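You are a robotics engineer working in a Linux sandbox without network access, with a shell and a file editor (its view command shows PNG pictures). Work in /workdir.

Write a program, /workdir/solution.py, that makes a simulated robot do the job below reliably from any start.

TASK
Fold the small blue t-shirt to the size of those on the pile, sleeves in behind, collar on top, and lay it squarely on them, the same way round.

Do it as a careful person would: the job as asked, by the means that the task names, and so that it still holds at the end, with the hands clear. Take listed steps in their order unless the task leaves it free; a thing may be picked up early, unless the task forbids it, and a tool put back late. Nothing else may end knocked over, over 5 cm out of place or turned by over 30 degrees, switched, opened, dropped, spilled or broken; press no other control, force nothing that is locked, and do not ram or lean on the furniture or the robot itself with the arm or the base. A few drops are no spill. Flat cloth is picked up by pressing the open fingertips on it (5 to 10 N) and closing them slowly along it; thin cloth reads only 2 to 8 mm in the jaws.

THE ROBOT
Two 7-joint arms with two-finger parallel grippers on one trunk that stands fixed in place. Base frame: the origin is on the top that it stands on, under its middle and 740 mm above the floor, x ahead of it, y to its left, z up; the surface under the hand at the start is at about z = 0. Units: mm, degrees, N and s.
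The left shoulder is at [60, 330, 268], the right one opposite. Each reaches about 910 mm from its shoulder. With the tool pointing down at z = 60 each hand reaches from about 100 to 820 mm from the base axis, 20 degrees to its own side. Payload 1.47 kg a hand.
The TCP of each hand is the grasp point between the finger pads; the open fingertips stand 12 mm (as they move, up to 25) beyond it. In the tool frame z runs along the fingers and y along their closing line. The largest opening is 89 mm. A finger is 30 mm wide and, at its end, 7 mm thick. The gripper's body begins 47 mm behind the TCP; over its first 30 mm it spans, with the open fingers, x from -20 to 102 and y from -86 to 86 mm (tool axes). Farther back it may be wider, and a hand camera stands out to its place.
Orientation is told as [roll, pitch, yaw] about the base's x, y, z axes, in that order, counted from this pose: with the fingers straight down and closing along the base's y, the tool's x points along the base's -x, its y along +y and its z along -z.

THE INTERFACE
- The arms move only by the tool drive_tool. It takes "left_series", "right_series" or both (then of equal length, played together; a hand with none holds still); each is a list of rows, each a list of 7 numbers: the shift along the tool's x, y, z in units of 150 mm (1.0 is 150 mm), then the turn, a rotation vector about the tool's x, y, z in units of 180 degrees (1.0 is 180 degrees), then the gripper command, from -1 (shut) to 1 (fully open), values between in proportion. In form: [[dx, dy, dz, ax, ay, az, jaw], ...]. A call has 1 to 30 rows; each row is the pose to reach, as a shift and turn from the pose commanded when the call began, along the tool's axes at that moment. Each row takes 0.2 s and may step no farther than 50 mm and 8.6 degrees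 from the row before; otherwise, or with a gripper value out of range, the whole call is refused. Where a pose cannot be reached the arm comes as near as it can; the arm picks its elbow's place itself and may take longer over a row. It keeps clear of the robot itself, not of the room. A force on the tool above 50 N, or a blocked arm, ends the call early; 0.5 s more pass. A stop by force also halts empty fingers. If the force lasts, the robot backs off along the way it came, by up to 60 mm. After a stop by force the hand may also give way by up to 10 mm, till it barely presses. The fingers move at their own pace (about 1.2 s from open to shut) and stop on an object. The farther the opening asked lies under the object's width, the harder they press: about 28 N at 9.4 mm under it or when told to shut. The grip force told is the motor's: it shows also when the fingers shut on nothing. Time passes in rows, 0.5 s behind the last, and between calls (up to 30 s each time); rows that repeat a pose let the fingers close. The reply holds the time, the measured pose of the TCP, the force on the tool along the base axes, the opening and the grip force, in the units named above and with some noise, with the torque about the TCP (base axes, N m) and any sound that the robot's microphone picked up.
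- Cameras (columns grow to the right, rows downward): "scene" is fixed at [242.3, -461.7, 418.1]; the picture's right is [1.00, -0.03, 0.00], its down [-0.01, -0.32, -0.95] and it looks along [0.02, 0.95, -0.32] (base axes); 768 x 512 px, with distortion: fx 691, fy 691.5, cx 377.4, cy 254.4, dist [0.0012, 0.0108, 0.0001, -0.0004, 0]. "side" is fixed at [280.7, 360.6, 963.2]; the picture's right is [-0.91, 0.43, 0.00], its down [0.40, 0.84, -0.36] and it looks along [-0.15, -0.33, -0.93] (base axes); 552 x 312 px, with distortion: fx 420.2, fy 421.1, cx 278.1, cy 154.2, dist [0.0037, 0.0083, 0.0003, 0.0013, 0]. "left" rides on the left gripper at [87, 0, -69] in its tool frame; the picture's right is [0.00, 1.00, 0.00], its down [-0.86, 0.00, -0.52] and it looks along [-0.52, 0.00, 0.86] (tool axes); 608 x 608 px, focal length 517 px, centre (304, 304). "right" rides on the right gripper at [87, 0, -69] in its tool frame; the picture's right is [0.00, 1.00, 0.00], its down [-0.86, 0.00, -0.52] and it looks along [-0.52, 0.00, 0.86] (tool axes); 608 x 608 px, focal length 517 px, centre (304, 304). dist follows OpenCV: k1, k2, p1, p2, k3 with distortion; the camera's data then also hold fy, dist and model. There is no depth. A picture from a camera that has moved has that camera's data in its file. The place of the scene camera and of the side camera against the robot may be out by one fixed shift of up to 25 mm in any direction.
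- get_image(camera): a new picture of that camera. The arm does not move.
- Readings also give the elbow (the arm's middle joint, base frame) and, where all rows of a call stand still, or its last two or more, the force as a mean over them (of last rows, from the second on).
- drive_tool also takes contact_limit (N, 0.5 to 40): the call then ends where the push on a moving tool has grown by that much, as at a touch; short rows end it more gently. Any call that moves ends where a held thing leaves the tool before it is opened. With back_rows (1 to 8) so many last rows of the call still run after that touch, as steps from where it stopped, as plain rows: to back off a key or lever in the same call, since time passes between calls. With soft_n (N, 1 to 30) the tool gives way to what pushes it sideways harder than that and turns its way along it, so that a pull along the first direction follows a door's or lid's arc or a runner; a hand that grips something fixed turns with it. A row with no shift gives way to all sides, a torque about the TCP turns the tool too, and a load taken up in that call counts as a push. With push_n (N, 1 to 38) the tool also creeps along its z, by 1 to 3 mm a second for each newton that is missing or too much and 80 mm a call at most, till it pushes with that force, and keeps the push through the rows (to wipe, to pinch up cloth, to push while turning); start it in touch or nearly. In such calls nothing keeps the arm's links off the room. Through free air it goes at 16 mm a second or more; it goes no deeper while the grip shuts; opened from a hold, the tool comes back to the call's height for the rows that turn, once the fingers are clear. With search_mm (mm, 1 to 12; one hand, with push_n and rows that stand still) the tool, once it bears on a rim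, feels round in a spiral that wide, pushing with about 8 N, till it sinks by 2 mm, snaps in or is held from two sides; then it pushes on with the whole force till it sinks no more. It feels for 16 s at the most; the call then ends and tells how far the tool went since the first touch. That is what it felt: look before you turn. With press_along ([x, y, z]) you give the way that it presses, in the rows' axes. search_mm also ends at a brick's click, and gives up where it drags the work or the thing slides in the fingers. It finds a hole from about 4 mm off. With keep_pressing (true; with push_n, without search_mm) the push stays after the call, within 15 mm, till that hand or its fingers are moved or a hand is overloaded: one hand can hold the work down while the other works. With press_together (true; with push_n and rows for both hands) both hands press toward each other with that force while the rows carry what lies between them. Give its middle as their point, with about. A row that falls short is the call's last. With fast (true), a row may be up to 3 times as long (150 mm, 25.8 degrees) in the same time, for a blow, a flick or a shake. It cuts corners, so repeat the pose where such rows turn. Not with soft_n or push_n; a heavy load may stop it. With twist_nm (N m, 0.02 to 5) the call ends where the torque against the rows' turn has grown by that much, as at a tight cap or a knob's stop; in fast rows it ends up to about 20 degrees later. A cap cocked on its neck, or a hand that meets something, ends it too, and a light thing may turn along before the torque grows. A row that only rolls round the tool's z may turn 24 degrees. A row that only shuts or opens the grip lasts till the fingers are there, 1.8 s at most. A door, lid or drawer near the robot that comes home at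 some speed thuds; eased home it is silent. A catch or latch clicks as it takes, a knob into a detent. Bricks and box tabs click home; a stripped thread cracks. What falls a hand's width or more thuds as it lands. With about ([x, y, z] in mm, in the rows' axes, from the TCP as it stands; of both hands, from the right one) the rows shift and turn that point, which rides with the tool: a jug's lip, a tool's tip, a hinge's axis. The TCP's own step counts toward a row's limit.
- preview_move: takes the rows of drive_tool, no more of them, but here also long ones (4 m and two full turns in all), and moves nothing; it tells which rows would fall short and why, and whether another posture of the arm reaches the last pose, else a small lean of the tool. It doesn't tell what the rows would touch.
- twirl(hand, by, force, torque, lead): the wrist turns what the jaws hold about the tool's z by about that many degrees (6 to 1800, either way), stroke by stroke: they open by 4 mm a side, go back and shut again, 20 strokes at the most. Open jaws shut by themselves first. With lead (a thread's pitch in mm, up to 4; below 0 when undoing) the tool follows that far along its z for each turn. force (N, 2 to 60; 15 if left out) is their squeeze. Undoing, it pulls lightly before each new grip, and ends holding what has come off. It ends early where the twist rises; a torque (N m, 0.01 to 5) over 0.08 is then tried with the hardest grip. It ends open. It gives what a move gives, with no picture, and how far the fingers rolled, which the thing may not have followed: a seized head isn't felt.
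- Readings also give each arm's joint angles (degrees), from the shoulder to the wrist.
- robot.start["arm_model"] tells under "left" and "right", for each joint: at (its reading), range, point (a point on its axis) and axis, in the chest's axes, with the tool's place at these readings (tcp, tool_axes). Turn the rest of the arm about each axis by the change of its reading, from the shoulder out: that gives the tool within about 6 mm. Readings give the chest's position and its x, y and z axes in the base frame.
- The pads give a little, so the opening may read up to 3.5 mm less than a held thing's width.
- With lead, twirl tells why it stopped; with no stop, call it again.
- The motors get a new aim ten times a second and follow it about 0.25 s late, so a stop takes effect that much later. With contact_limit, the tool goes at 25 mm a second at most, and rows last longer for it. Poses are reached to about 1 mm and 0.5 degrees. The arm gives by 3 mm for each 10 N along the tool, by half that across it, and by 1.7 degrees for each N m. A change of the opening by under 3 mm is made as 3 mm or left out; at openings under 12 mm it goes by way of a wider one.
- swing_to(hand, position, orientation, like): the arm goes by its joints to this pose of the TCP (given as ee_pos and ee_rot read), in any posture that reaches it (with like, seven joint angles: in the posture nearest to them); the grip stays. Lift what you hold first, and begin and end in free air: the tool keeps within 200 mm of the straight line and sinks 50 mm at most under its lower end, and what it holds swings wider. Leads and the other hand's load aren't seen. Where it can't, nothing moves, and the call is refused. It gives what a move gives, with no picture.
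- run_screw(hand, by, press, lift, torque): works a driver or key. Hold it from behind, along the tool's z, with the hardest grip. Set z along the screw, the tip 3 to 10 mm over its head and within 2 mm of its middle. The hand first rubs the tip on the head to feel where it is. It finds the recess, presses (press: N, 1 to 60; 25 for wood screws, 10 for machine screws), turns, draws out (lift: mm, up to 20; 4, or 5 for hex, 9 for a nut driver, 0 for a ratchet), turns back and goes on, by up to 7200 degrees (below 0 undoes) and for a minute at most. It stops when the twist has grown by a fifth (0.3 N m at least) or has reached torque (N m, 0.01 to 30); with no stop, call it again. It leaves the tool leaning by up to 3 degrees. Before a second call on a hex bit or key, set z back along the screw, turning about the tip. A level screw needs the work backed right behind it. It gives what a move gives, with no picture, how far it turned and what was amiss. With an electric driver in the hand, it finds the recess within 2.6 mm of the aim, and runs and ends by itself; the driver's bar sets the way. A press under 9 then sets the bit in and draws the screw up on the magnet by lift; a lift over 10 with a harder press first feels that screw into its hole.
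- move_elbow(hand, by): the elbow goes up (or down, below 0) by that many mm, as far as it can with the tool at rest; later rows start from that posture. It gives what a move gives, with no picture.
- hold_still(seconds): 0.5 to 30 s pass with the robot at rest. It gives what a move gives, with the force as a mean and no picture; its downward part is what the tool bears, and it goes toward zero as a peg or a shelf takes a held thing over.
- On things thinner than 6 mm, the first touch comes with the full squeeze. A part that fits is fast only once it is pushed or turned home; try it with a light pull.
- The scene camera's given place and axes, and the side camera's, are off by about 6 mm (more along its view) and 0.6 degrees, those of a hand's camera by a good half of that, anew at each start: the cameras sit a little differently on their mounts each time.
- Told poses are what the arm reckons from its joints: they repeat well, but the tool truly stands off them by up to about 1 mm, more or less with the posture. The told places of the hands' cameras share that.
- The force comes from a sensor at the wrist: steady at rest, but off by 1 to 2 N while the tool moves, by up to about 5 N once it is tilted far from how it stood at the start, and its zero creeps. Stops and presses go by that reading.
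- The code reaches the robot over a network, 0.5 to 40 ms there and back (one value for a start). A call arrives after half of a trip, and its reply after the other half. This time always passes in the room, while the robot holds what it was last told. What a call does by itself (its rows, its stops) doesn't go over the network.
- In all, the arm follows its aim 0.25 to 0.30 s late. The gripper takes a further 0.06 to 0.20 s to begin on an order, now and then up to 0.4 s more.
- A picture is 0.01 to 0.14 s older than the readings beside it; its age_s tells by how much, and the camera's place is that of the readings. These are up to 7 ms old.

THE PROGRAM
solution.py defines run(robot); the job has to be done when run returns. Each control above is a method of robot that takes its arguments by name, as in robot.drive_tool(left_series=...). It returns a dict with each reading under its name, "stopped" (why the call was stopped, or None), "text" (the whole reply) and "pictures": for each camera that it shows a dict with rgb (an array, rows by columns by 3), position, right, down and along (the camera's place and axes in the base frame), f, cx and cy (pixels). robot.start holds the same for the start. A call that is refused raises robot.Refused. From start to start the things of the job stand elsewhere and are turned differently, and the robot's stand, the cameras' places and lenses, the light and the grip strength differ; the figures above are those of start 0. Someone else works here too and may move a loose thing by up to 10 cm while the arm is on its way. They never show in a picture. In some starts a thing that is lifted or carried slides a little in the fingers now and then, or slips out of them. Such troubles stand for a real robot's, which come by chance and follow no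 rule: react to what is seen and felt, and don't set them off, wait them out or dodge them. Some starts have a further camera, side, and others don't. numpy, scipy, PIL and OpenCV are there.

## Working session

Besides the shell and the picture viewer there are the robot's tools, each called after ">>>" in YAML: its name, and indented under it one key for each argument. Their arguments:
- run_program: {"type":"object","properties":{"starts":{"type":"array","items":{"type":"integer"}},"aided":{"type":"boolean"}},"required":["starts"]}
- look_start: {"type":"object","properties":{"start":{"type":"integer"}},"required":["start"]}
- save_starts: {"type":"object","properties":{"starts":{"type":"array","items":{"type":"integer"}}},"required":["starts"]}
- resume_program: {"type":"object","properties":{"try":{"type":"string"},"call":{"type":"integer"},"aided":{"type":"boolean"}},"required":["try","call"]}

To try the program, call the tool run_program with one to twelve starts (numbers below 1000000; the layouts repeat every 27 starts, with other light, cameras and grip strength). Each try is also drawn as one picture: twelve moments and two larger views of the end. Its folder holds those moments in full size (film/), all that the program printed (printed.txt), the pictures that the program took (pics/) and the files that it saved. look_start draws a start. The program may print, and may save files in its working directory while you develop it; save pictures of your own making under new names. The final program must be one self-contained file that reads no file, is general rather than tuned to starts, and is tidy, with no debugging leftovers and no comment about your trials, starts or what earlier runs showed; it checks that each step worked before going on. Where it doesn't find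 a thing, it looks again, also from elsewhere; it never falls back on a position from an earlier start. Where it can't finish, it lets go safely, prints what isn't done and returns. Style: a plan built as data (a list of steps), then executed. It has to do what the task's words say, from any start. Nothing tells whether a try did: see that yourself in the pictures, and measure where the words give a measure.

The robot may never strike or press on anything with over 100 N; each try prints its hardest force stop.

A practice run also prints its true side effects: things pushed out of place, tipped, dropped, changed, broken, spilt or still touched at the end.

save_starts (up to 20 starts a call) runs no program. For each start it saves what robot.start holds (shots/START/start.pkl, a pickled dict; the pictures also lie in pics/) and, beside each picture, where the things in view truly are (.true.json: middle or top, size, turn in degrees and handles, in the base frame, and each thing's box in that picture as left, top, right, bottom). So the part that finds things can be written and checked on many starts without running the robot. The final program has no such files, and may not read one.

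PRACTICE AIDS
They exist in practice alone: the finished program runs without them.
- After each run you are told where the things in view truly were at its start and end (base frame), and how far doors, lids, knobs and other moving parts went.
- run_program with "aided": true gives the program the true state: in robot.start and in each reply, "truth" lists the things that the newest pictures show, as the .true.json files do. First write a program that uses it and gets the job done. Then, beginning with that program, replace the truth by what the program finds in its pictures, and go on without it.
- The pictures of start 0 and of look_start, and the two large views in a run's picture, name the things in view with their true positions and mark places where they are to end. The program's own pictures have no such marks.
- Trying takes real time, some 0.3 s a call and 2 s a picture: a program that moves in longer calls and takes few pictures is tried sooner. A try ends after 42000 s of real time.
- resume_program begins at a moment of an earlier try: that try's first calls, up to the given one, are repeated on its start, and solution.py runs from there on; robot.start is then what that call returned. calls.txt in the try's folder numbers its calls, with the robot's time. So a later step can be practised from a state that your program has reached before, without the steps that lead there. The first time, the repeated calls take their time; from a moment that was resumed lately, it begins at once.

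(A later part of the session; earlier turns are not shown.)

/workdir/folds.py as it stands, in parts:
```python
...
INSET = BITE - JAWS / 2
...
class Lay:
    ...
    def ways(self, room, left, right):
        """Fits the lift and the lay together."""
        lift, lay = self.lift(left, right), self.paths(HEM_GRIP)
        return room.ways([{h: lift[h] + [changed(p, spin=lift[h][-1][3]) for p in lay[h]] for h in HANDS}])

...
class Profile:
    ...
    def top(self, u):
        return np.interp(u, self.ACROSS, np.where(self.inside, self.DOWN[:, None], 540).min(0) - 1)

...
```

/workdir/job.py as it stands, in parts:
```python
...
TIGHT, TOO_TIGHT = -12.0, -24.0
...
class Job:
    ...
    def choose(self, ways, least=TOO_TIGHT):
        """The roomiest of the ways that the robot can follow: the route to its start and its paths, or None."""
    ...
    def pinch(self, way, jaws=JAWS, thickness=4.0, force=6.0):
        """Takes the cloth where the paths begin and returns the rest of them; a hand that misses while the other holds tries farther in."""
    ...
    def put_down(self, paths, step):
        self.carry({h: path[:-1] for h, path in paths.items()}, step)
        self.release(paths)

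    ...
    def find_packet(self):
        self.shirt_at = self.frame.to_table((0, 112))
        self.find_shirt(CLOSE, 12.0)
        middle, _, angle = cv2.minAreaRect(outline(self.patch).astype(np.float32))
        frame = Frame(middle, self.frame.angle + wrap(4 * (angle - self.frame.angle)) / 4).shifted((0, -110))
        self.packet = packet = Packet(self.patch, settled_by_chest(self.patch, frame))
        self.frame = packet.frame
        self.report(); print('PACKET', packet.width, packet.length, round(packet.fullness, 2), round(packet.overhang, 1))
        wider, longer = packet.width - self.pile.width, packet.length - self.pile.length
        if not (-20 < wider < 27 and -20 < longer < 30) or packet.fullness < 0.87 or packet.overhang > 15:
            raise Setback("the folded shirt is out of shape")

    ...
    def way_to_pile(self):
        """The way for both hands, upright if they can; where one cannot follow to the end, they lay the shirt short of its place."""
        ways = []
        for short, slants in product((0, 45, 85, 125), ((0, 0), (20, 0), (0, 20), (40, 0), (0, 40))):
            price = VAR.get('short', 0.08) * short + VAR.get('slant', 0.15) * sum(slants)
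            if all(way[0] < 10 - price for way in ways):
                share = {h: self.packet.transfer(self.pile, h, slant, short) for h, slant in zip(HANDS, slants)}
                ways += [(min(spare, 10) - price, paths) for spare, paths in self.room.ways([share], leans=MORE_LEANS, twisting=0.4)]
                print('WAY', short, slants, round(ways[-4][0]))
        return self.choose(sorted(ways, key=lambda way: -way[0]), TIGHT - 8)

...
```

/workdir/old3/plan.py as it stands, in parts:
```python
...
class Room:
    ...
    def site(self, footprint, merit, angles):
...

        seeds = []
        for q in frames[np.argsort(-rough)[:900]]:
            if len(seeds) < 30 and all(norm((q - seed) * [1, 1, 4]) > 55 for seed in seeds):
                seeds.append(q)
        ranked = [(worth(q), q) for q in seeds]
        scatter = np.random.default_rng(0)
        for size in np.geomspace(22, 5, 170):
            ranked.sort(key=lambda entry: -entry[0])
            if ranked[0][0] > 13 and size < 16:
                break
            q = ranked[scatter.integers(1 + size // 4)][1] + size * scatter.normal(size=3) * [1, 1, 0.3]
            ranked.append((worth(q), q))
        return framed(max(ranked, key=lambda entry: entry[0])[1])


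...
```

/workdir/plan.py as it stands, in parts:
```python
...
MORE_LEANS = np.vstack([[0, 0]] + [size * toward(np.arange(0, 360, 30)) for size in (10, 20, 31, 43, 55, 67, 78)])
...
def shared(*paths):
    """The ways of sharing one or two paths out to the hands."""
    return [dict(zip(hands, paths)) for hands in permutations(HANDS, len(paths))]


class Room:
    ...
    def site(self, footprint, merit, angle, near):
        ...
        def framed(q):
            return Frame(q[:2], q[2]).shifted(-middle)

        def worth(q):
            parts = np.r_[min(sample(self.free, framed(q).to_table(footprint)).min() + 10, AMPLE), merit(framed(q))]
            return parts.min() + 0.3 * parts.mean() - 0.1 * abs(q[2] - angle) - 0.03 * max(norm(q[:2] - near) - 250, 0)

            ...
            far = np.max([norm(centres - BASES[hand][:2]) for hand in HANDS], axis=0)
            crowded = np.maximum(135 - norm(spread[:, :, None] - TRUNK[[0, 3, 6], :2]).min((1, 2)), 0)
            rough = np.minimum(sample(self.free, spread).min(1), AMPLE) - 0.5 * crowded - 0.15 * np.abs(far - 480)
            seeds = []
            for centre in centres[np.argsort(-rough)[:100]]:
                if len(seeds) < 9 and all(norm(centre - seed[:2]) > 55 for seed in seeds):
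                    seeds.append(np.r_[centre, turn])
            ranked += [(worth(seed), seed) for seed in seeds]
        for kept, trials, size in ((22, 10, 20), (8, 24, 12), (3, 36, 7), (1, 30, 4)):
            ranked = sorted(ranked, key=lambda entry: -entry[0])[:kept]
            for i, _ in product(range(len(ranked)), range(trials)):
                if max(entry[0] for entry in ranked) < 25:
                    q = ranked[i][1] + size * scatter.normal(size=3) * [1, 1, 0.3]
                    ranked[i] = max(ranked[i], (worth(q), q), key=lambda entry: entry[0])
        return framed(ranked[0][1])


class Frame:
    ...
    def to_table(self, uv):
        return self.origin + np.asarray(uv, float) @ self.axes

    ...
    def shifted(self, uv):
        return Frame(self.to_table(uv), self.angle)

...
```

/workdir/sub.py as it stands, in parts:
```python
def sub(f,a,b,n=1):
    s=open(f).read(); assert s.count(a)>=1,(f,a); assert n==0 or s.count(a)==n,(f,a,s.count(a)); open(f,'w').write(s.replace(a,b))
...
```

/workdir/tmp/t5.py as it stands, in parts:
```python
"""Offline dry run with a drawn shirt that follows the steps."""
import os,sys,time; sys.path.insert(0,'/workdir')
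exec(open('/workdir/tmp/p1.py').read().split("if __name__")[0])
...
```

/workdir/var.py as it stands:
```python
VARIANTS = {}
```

```bash
cd /workdir && cat > tmp/e22.py <<'E'
import sys; sys.path.insert(0,'/workdir')
from sub import sub, cut
sub('plan.py','((22, 10, 20), (8, 24, 12), (3, 36, 7), (1, 30, 4))','((20, 10, 20), (40, 10, 24), (16, 24, 12), (6, 36, 7), (2, 36, 4))')
sub('plan.py','''            ranked = sorted(ranked, key=lambda entry: -entry[0])[:kept]
            for i, _ in product(range(len(ranked)), range(trials)):
                if max(entry[0] for entry in ranked) < 25:''','''            ranked.sort(key=lambda entry: -entry[0])
            for i, _ in product(range(kept), range(trials)):
                if max(entry[0] for entry in ranked) < 22:''')
sub('plan.py','return framed(ranked[0][1])','return framed(max(ranked, key=lambda entry: entry[0])[1])')
sub('plan.py','- 0.1 * abs(q[2] - angle)','- 0.06 * abs(q[2] - angle)')
sub('job.py','''        self.shirt_at = self.frame.to_table((0, 112))
        self.put_down(self.pinch(self.choose(self.room.ways(shared(*paths), leans=MORE_LEANS), 0), thickness=10, force=8), 36)
        return False
''','''        way = self.choose(self.room.ways(shared(*paths), leans=MORE_LEANS), 0)
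        if way is None:
            self.draw_forward(profile.top(0))
        else:
            self.shirt_at = self.frame.to_table((0, 112))
            self.put_down(self.pinch(way, thickness=10, force=8), 36)
        return False

    def draw_forward(self, neck):
        """Draws the shirt away from the trunk by its collar, to make room at the hem."""
        path = self.frame.path([(0, neck + INSET, 0), (0, neck + INSET - 6, 12), (0, neck + INSET - 36, 10)], 90, brush=6)
        self.put_down(self.pinch(self.choose(self.room.ways(shared(path), leans=MORE_LEANS))), 20)
        self.frame = self.frame.shifted((0, -48))
''')
E
python3 tmp/e22.py; ./mk.sh base.py top.py plan.py folds.py job.py var.py; (timeout 570 python3 tmp/t5.py 0 2 4 9 20 22 > tmp/o1.txt 2>&1 &  timeout 570 python3 tmp/t5.py 15 10 25 5 11 18 > tmp/o2.txt 2>&1; wait); cut -c1-250 tmp/o1.txt tmp/o2.txt; for k in 2 10 4 25 0 5 9 11 15 20 22 18; do echo "$k $(grep ^WAY tmp/log$k.txt | cut -c4- | tr -d '\n ' | cut -c1-300)"; grep -A1 ^WAY tmp/log$k.txt | tail -1; done
```

```text
0 cpu 84 sim 134 F:-8 L:-13.6 F:-8 L:-13.0 N:-130 N:-130 N:-102 N:-102 F:22 N:-13 F:-11 F:10 F:18 F:7 F:print ['SITE [537.   47.6] -51 [ 0.   3.9 -1.3 -4. ]']
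2 cpu 52 sim 128 F:11 L:11.25 F:11 L:11.25 F:24 F:25 F:22 F:25 F:0 F:print ['SITE [ 601.9 -136.5] -15 [19.2 16.4 24.3 25. ]']
4 cpu 38 sim 127 F:11 L:11.25 F:11 L:11.25 F:24 F:25 F:22 F:25 F:1 F:print ['SITE [ 601.9 -136.5] -15 [19.2 16.4 24.3 25. ]']
9 cpu 57 sim 130 F:6 L:6.413 F:6 L:7.938 F:11 F:25 F:11 F:25 F:10 F:print ['SITE [474.9 293.8] 35 [13.9  6.2 11.3 23.8]']
20 cpu 53 sim 136 F:8 L:7.75 F:8 L:7.75 F:18 F:15 F:19 F:25 F:7 F:print ['SITE [673.3  -7.3] -18 [15.8 13.7 18.7 15. ]']
22 cpu 10 sim 129 F:8 L:7.75 F:8 L:10.06 F:25 F:25 F:22 F:25 F:7 F:print ['SITE [611.5  44.7] 2 [15.8 16.2 25.  25. ]']
15 cpu 102 sim 306 F:-14 L:-17.8 F:-14 L:-18.5 N:-14 N:-19 F:-4 F:2 N:-4 F:25 N:-3 F:25 N:-3 F:25 N:-4 F:25 S:Could not fold the hem up: it does not work out. F:-14 L:-16.6 N:-14 N:-19 F:-4 F:2 N:-3 F:25 N:-3 F:25 N:-4 F:25 N:-3 F:25 S:Could not fold
10 cpu 50 sim 129 F:10 L:11.25 F:10 L:11.25 F:25 F:25 F:22 F:25 F:0 F:print ['SITE [ 612.8 -137.2] -17 [18.4 16.8 25.  25. ]']
25 cpu 53 sim 132 F:8 L:7.75 F:8 L:7.75 F:23 F:25 F:22 F:25 F:7 F:print ['SITE [ 655.8 -105.2] -6 [15.8 16.2 25.  25. ]']
5 cpu 59 sim 129 F:4 L:4.0 F:4 L:4.0 N:-170 N:-169 N:-165 N:-164 F:21 F:10 F:10 F:22 F:7 F:print ['SITE [661.1 231.6] -19 [12.   5.   0.  13.2]']
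11 cpu 59 sim 130 F:-5 L:-3.49 F:-5 L:4.0 N:-242 N:-239 N:-237 N:-234 F:17 F:-6 F:4 F:22 F:10 F:print ['SITE [647.2 281.7] -22 [ 3.4 -0.8  0.   0.8]']
18 cpu 9 sim 129 F:12 L:11.5 F:12 L:11.5 F:25 F:25 F:22 F:25 F:7 F:print ['SITE [613. -30.] 0 [19.5 16.2 25.  25. ]']
2 0(0,0)-280(20,0)-330(0,20)-310(40,0)-290(0,40)-3445(0,0)-1245(20,0)-1845(0,20)-1545(40,0)045(0,40)-1885(0,0)-1585(20,0)-485(0,20)-18125(0,0)-12
FIT 0 0.0 {'left': [[601, 31, 28, -69, 14, -37, 0], [153, -499, 126, -69, -23, -59, 30]], 'right': [[648, -92, 24, -69, 0, 0, 0], [186, -627, 116, -69, 0, 0, 30]]}
10 0(0,0)-150(20,0)-130(0,20)-180(40,0)-160(0,40)-2145(0,0)-1245(20,0)045(0,20)-1345(40,0)085(0,0)0
FIT 0 0.0 {'left': [[648, -18, 28, -89, 1, -40, 0], [179, -409, 127, -89, -42, -40, 30]], 'right': [[651, -149, 24, -89, 0, 0, 0], [171, -539, 120, -89, -10, 0, 30]]}
4 0(0,0)-140(20,0)-140(0,20)-170(40,0)-140(0,40)-2045(0,0)145(20,0)145(0,20)-285(0,0)-5
FIT 1 0.0 {'left': [[581, -68, 24, 75, 0, -1, 0], [226, -431, 123, 75, 0, -31, 30]], 'right': [[552, -181, 24, -105, 0, 0, 0], [197, -555, 116, -105, 0, 0, 30]]}
25 0(0,0)-20(20,0)70(0,20)-5
FIT 7 0.0 {'left': [[582, 49, 28, -67, 8, -18, 0], [226, -475, 126, -67, -8, -45, 30]], 'right': [[631, -72, 26, -67, -4, 9, 0], [270, -601, 116, -67, 0, 0, 30]]}
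0 0(0,0)60(20,0)7
FIT 7 0.0 {'left': [[536, 323, 28, -95, -2, -26, 0], [187, -83, 122, -70, 7, -19, 30]], 'right': [[525, 195, 25, -95, 0, 4, 0], [238, -200, 126, -70, -20, 0, 30]]}
5 0(0,0)10(20,0)7
FIT 7 0.0 {'left': [[648, 282, 28, 63, -9, -18, 0], [169, 120, 127, 63, -29, -18, 30]], 'right': [[588, 168, 26, 63, 5, 9, 0], [108, 7, 121, 63, -9, 5, 30]]}
9 0(0,0)10
FIT 10 0.0 {'left': [[600, 248, 24, 69, -1, -1, 0], [351, -35, 116, 69, 0, 0, 30]], 'right': [[559, 139, 24, -111, 0, 0, 0], [314, -146, 120, -111, -9, 5, 30]]}
11 0(0,0)10
FIT 10 0.0 {'left': [[634, 335, 24, 62, 0, 0, 0], [302, 19, 116, 87, 0, 0, 30]], 'right': [[575, 224, 28, -115, 8, 17, 0], [292, -99, 120, -93, 10, 0, 30]]}
15 
20 0(0,0)10(20,0)7
FIT 7 0.0 {'left': [[583, 21, 28, 50, -19, -22, 0], [250, -81, 124, 25, -23, -17, 30]], 'right': [[501, -76, 24, 50, 0, 0, 0], [134, -133, 121, 25, 5, -9, 30]]}
22 0(0,0)50(20,0)7
FIT 7 0.0 {'left': [[547, 149, 28, -75, 7, -28, 0], [242, -352, 124, -75, 5, -29, 30]], 'right': [[580, 25, 25, -75, -1, 2, 0], [274, -476, 118, -75, 0, 0, 30]]}
18 0(0,0)00(20,0)10(0,20)7
FIT 7 0.0 {'left': [[535, 96, 24, -65, 0, 0, 0], [178, -352, 128, -65, -37, -22, 30]], 'right': [[590, -20, 28, -65, -12, 27, 0], [213, -475, 126, -65, 0, 23, 30]]}
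```

```bash
cd /workdir && cat > tmp/e23.py <<'E'
import sys; sys.path.insert(0,'/workdir')
from sub import sub, cut
sub('job.py','way[0] < 10 - price','way[0] < 5 - price')
sub('job.py','min(spare, 10) - price','min(spare, 5) - price')
sub('job.py','self.choose(self.room.ways(shared(*paths), leans=MORE_LEANS), 0)','self.choose(self.room.ways(shared(*paths), leans=MORE_LEANS), TIGHT / 2 if attempt else 0)')
E
python3 tmp/e23.py; ./mk.sh base.py top.py plan.py folds.py job.py var.py; (timeout 500 python3 tmp/t5.py 22 2 > tmp/o1.txt 2>&1 &  timeout 500 python3 tmp/t5.py 15 > tmp/o2.txt 2>&1; wait); cut -c1-250 tmp/o1.txt tmp/o2.txt
```

```text
22 cpu 9 sim 129 F:8 L:7.75 F:8 L:10.06 F:25 F:25 F:22 F:25 F:5 F:print ['SITE [611.5  44.7] 2 [15.8 16.2 25.  25. ]']
2 cpu 34 sim 128 F:11 L:11.25 F:11 L:11.25 F:24 F:25 F:22 F:25 F:-5 F:print ['SITE [ 601.9 -136.5] -15 [19.2 16.4 24.3 25. ]']
15 cpu 56 sim 144 F:-14 L:-17.8 F:-14 L:-18.5 N:-14 N:-19 F:-4 F:2 N:-4 F:25 F:-3 F:25 F:5 F:print ['SITE [475.2 262.1] 27 [-6.3 -9.9 -4.8  1.8]']
```

>>> run_program:
  starts: [110,118,112,133,108,113,117,119,121,123,128,131]
  aided: true

```text
start 110: the program ran to its end; ended at 333 s after 208 calls; force stops 0; side effects: none; picture: runs/020_start110/film.png
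truly, at the start (base frame, mm): small blue t-shirt middle [351.0, -131.0, 26.0], its own corners (two of the hem, then the upper outer ends) [[367.0, -141.0, 1.0], [345.0, -78.0, 1.0], [330.0, -39.0, 5.0], [402.0, -215.0, 1.0]], the middle of its top edge [372.0, -18.0, 1.0], 23% lying open; folded blue t-shirt middle [228.0, -549.0, 52.0], turned -69.0 degrees; folded blue t-shirt middle [231.0, -545.0, 31.0], turned -68.0 degrees; folded blue t-shirt middle [229.0, -551.0, 10.0], turned -71.0 degrees; clothes basket middle [454.0, 310.0, 25.0], turned -90.0 degrees
truly, at the end (base frame, mm): small blue t-shirt middle [323.0, -83.0, 18.0], its own corners (two of the hem, then the upper outer ends) [[313.0, 138.0, 5.0], [450.0, -53.0, 1.0], [169.0, -206.0, 17.0], [415.0, -90.0, 11.0]], the middle of its top edge [242.0, -173.0, 2.0], 40% lying open

start 118: the program ran to its end; ended at 333 s after 217 calls; force stops 0; side effects: none; picture: runs/020_start118/film.png
truly, at the start (base frame, mm): small blue t-shirt middle [346.0, -134.0, 26.0], its own corners (two of the hem, then the upper outer ends) [[360.0, -147.0, 1.0], [351.0, -81.0, 1.0], [346.0, -39.0, 5.0], [378.0, -227.0, 1.0]], the middle of its top edge [391.0, -28.0, 1.0], 24% lying open; folded blue t-shirt middle [232.0, -480.0, 52.0], turned -89.0 degrees; folded blue t-shirt middle [240.0, -474.0, 31.0], turned -88.0 degrees
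truly, at the end (base frame, mm): small blue t-shirt middle [479.0, -56.0, 11.0], its own corners (two of the hem, then the upper outer ends) [[572.0, 156.0, 2.0], [331.0, 17.0, 2.0], [516.0, -181.0, 3.0], [319.0, -44.0, 9.0]], the middle of its top edge [518.0, -213.0, 4.0], 46% lying open

start 112: the program ran to its end; ended at 416 s after 274 calls; force stops 0; side effects: none; picture: runs/020_start112/film.png
truly, at the start (base frame, mm): small blue t-shirt middle [369.0, -155.0, 26.0], its own corners (two of the hem, then the upper outer ends) [[387.0, -161.0, 1.0], [351.0, -105.0, 1.0], [328.0, -69.0, 5.0], [437.0, -226.0, 1.0]], the middle of its top edge [364.0, -40.0, 1.0], 24% lying open; folded blue t-shirt middle [276.0, -517.0, 52.0], turned -105.0 degrees; folded blue t-shirt middle [281.0, -518.0, 31.0], turned -104.0 degrees; folded blue t-shirt middle [274.0, -521.0, 10.0], turned -107.0 degrees
truly, at the end (base frame, mm): small blue t-shirt middle [252.0, -506.0, 79.0], its own corners (two of the hem, then the upper outer ends) [[324.0, -516.0, 75.0], [327.0, -588.0, 79.0], [291.0, -591.0, 90.0], [248.0, -483.0, 78.0]], the middle of its top edge [361.0, -539.0, 64.0], 26% lying open

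start 133: the program ran to its end; ended at 213 s after 126 calls; force stops 0; side effects: none; picture: runs/020_start133/film.png
truly, at the start (base frame, mm): small blue t-shirt middle [323.0, -122.0, 26.0], its own corners (two of the hem, then the upper outer ends) [[340.0, -130.0, 1.0], [308.0, -71.0, 1.0], [288.0, -34.0, 5.0], [386.0, -198.0, 1.0]], the middle of its top edge [327.0, -7.0, 1.0], 24% lying open; folded blue t-shirt middle [349.0, -502.0, 52.0], turned -67.0 degrees; folded blue t-shirt middle [352.0, -500.0, 31.0], turned -65.0 degrees; folded blue t-shirt middle [350.0, -506.0, 10.0], turned -68.0 degrees
truly, at the end (base frame, mm): small blue t-shirt middle [326.0, -513.0, 76.0], its own corners (two of the hem, then the upper outer ends) [[378.0, -430.0, 64.0], [439.0, -550.0, 71.0], [380.0, -517.0, 67.0], [367.0, -537.0, 68.0]], the middle of its top edge [426.0, -439.0, 64.0], 30% lying open

start 108: the program ran to its end; ended at 336 s after 165 calls; force stops 0; side effects: none; picture: runs/020_start108/film.png
truly, at the start (base frame, mm): small blue t-shirt middle [292.0, 147.0, 26.0], its own corners (two of the hem, then the upper outer ends) [[309.0, 139.0, 1.0], [279.0, 199.0, 1.0], [260.0, 237.0, 5.0], [353.0, 70.0, 1.0]], the middle of its top edge [299.0, 262.0, 1.0], 24% lying open; folded blue t-shirt middle [315.0, -107.0, 52.0], turned -70.0 degrees; folded blue t-shirt middle [318.0, -103.0, 31.0], turned -68.0 degrees; folded blue t-shirt middle [316.0, -109.0, 10.0], turned -71.0 degrees; clothes basket middle [354.0, 660.0, 25.0], turned -90.0 degrees; washing powder box middle [599.0, 670.0, 65.0], turned -85.0 degrees
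truly, at the end (base frame, mm): small blue t-shirt middle [400.0, 248.0, 4.0], its own corners (two of the hem, then the upper outer ends) [[661.0, 334.0, 2.0], [570.0, 42.0, 7.0], [224.0, 54.0, 7.0], [352.0, 396.0, 6.0]], the middle of its top edge [222.0, 312.0, 2.0], 93% lying open

start 113: the program ran to its end; ended at 372 s after 213 calls; force stops 0; side effects: none; picture: runs/020_start113/film.png
truly, at the start (base frame, mm): small blue t-shirt middle [401.0, 285.0, 26.0], its own corners (two of the hem, then the upper outer ends) [[419.0, 282.0, 1.0], [373.0, 331.0, 1.0], [344.0, 361.0, 5.0], [481.0, 228.0, 1.0]], the middle of its top edge [374.0, 397.0, 1.0], 24% lying open; folded blue t-shirt middle [231.0, 9.0, 52.0], turned -117.0 degrees; folded blue t-shirt middle [236.0, 15.0, 31.0], turned -116.0 degrees; folded blue t-shirt middle [228.0, 12.0, 10.0], turned -118.0 degrees; clothes basket middle [454.0, 760.0, 25.0], turned -90.0 degrees; washing powder box middle [699.0, 770.0, 65.0], turned -85.0 degrees
truly, at the end (base frame, mm): small blue t-shirt middle [236.0, 23.0, 75.0], its own corners (two of the hem, then the upper outer ends) [[341.0, 76.0, 25.0], [266.0, -50.0, 67.0], [275.0, 33.0, 80.0], [303.0, -30.0, 64.0]], the middle of its top edge [351.0, -30.0, 45.0], 30% lying open

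start 117: the program ran to its end; ended at 224 s after 144 calls; force stops 0; side effects: none; picture: runs/020_start117/film.png
truly, at the start (base frame, mm): small blue t-shirt middle [403.0, 135.0, 26.0], its own corners (two of the hem, then the upper outer ends) [[420.0, 127.0, 1.0], [388.0, 186.0, 1.0], [367.0, 223.0, 5.0], [466.0, 59.0, 1.0]], the middle of its top edge [406.0, 250.0, 1.0], 24% lying open; folded blue t-shirt middle [435.0, -130.0, 52.0], turned -111.0 degrees; folded blue t-shirt middle [440.0, -128.0, 31.0], turned -109.0 degrees; folded blue t-shirt middle [432.0, -130.0, 10.0], turned -112.0 degrees
truly, at the end (base frame, mm): small blue t-shirt middle [428.0, -120.0, 77.0], its own corners (two of the hem, then the upper outer ends) [[556.0, -86.0, 69.0], [501.0, -209.0, 71.0], [473.0, -116.0, 76.0], [439.0, -150.0, 70.0]], the middle of its top edge [535.0, -147.0, 66.0], 28% lying open

start 119: the program ran to its end; ended at 324 s after 200 calls; force stops 0; side effects: none; picture: runs/020_start119/film.png
truly, at the start (base frame, mm): small blue t-shirt middle [419.0, 197.0, 26.0], its own corners (two of the hem, then the upper outer ends) [[433.0, 184.0, 1.0], [425.0, 250.0, 1.0], [419.0, 292.0, 5.0], [450.0, 104.0, 1.0]], the middle of its top edge [465.0, 303.0, 1.0], 24% lying open; folded blue t-shirt middle [410.0, -46.0, 52.0], turned -93.0 degrees; folded blue t-shirt middle [415.0, -43.0, 31.0], turned -92.0 degrees; folded blue t-shirt middle [409.0, -51.0, 10.0], turned -94.0 degrees; clothes basket middle [454.0, 710.0, 25.0], turned -90.0 degrees; washing powder box middle [699.0, 720.0, 65.0], turned -85.0 degrees
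truly, at the end (base frame, mm): small blue t-shirt middle [409.0, 442.0, 17.0], its own corners (two of the hem, then the upper outer ends) [[456.0, 432.0, 2.0], [384.0, 518.0, 1.0], [428.0, 370.0, 5.0], [547.0, 304.0, 10.0]], the middle of its top edge [295.0, 335.0, 3.0], 35% lying open

start 121: the program ran to its end; ended at 324 s after 199 calls; force stops 1, the hardest at 74 N; side effects: none; picture: runs/020_start121/film.png
truly, at the start (base frame, mm): small blue t-shirt middle [337.0, 72.0, 26.0], its own corners (two of the hem, then the upper outer ends) [[353.0, 62.0, 1.0], [330.0, 125.0, 1.0], [315.0, 164.0, 5.0], [389.0, -12.0, 1.0]], the middle of its top edge [358.0, 185.0, 1.0], 24% lying open; folded blue t-shirt middle [444.0, -165.0, 52.0], turned -73.0 degrees; clothes basket middle [454.0, 610.0, 25.0], turned -90.0 degrees; folded blue t-shirt middle [449.0, -158.0, 31.0], turned -72.0 degrees; folded blue t-shirt middle [446.0, -164.0, 10.0], turned -74.0 degrees; washing powder box middle [699.0, 620.0, 65.0], turned -85.0 degrees
truly, at the end (base frame, mm): small blue t-shirt middle [307.0, 130.0, 8.0], its own corners (two of the hem, then the upper outer ends) [[212.0, -71.0, 18.0], [407.0, -5.0, 2.0], [508.0, 261.0, 1.0], [65.0, 163.0, 10.0]], the middle of its top edge [263.0, 272.0, 3.0], 68% lying open

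start 123: the program ran to its end; ended at 334 s after 297 calls; force stops 0; side effects: none; picture: runs/020_start123/film.png
truly, at the start (base frame, mm): small blue t-shirt middle [162.0, 74.0, 26.0], its own corners (two of the hem, then the upper outer ends) [[179.0, 65.0, 1.0], [153.0, 127.0, 1.0], [136.0, 165.0, 5.0], [218.0, -7.0, 1.0]], the middle of its top edge [177.0, 188.0, 1.0], 24% lying open; folded blue t-shirt middle [280.0, -231.0, 52.0], turned -99.0 degrees; folded blue t-shirt middle [285.0, -233.0, 31.0], turned -98.0 degrees; washing powder box middle [499.0, 520.0, 65.0], turned -85.0 degrees; folded blue t-shirt middle [279.0, -240.0, 10.0], turned -101.0 degrees; clothes basket middle [254.0, 510.0, 25.0], turned -90.0 degrees
truly, at the end (base frame, mm): small blue t-shirt middle [266.0, 102.0, 5.0], its own corners (two of the hem, then the upper outer ends) [[86.0, -92.0, 2.0], [29.0, 184.0, 8.0], [332.0, 129.0, 25.0], [400.0, -62.0, 19.0]], the middle of its top edge [446.0, 164.0, 2.0], 81% lying open; folded blue t-shirt middle [280.0, -231.0, 52.0], turned -99.0 degrees

start 128: the program ran to its end; ended at 239 s after 146 calls; force stops 0; side effects: none; picture: runs/020_start128/film.png
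truly, at the start (base frame, mm): small blue t-shirt middle [444.0, 148.0, 26.0], its own corners (two of the hem, then the upper outer ends) [[454.0, 132.0, 1.0], [463.0, 198.0, 1.0], [468.0, 240.0, 5.0], [451.0, 50.0, 1.0]], the middle of its top edge [515.0, 239.0, 1.0], 24% lying open; folded blue t-shirt middle [236.0, -215.0, 52.0], turned -155.0 degrees; folded blue t-shirt middle [241.0, -217.0, 31.0], turned -154.0 degrees; folded blue t-shirt middle [234.0, -213.0, 10.0], turned -157.0 degrees
truly, at the end (base frame, mm): small blue t-shirt middle [240.0, -204.0, 77.0], its own corners (two of the hem, then the upper outer ends) [[315.0, -264.0, 68.0], [267.0, -294.0, 71.0], [289.0, -236.0, 85.0], [221.0, -252.0, 81.0]], the middle of its top edge [311.0, -294.0, 64.0], 28% lying open; folded blue t-shirt middle [236.0, -215.0, 52.0], turned -155.0 degrees

start 131: the program ran to its end; ended at 337 s after 168 calls; force stops 0; side effects: none; picture: runs/020_start131/film.png
truly, at the start (base frame, mm): small blue t-shirt middle [338.0, 233.0, 26.0], its own corners (two of the hem, then the upper outer ends) [[357.0, 229.0, 1.0], [315.0, 281.0, 1.0], [289.0, 314.0, 5.0], [414.0, 170.0, 1.0]], the middle of its top edge [322.0, 347.0, 1.0], 24% lying open; folded blue t-shirt middle [464.0, -137.0, 52.0], turned -101.0 degrees; folded blue t-shirt middle [470.0, -141.0, 31.0], turned -100.0 degrees; folded blue t-shirt middle [463.0, -144.0, 10.0], turned -103.0 degrees; clothes basket middle [454.0, 660.0, 25.0], turned -90.0 degrees
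truly, at the end (base frame, mm): small blue t-shirt middle [356.0, 160.0, 5.0], its own corners (two of the hem, then the upper outer ends) [[253.0, -98.0, 9.0], [82.0, 158.0, 13.0], [334.0, 354.0, 1.0], [517.0, 61.0, 1.0]], the middle of its top edge [518.0, 275.0, 2.0], 93% lying open
```

```bash
cd /workdir && ls && ls runs | tail -20 && wc -l base.py top.py plan.py folds.py job.py
```

```text
air.py
base.py
dev.py
e1.py
e2.py
e3.py
e4.py
e5.py
e6.py
e7.py
ex.py
fake.py
fin.py
folds.py
job.py
kin.py
lib0.py
log.txt
mk.sh
mv.py
old
old2
old3
old4
old5
old6
old7
old8
pics
plan.py
runs
sheet.py
shots
sm.py
solution.py
start0
stg.py
sub.py
summ.py
tmp
top.py
tv.py
var.py
vis0.py
019_start83
019_start84
019_start87
019_start89
019_start91
019_start93
019_start98
019_start99
020_start108
020_start110
020_start112
020_start113
020_start117
020_start118
020_start119
020_start121
020_start123
020_start128
020_start131
020_start133
  243 base.py
  127 top.py
  199 plan.py
  310 folds.py
  610 job.py
 1489 total
```

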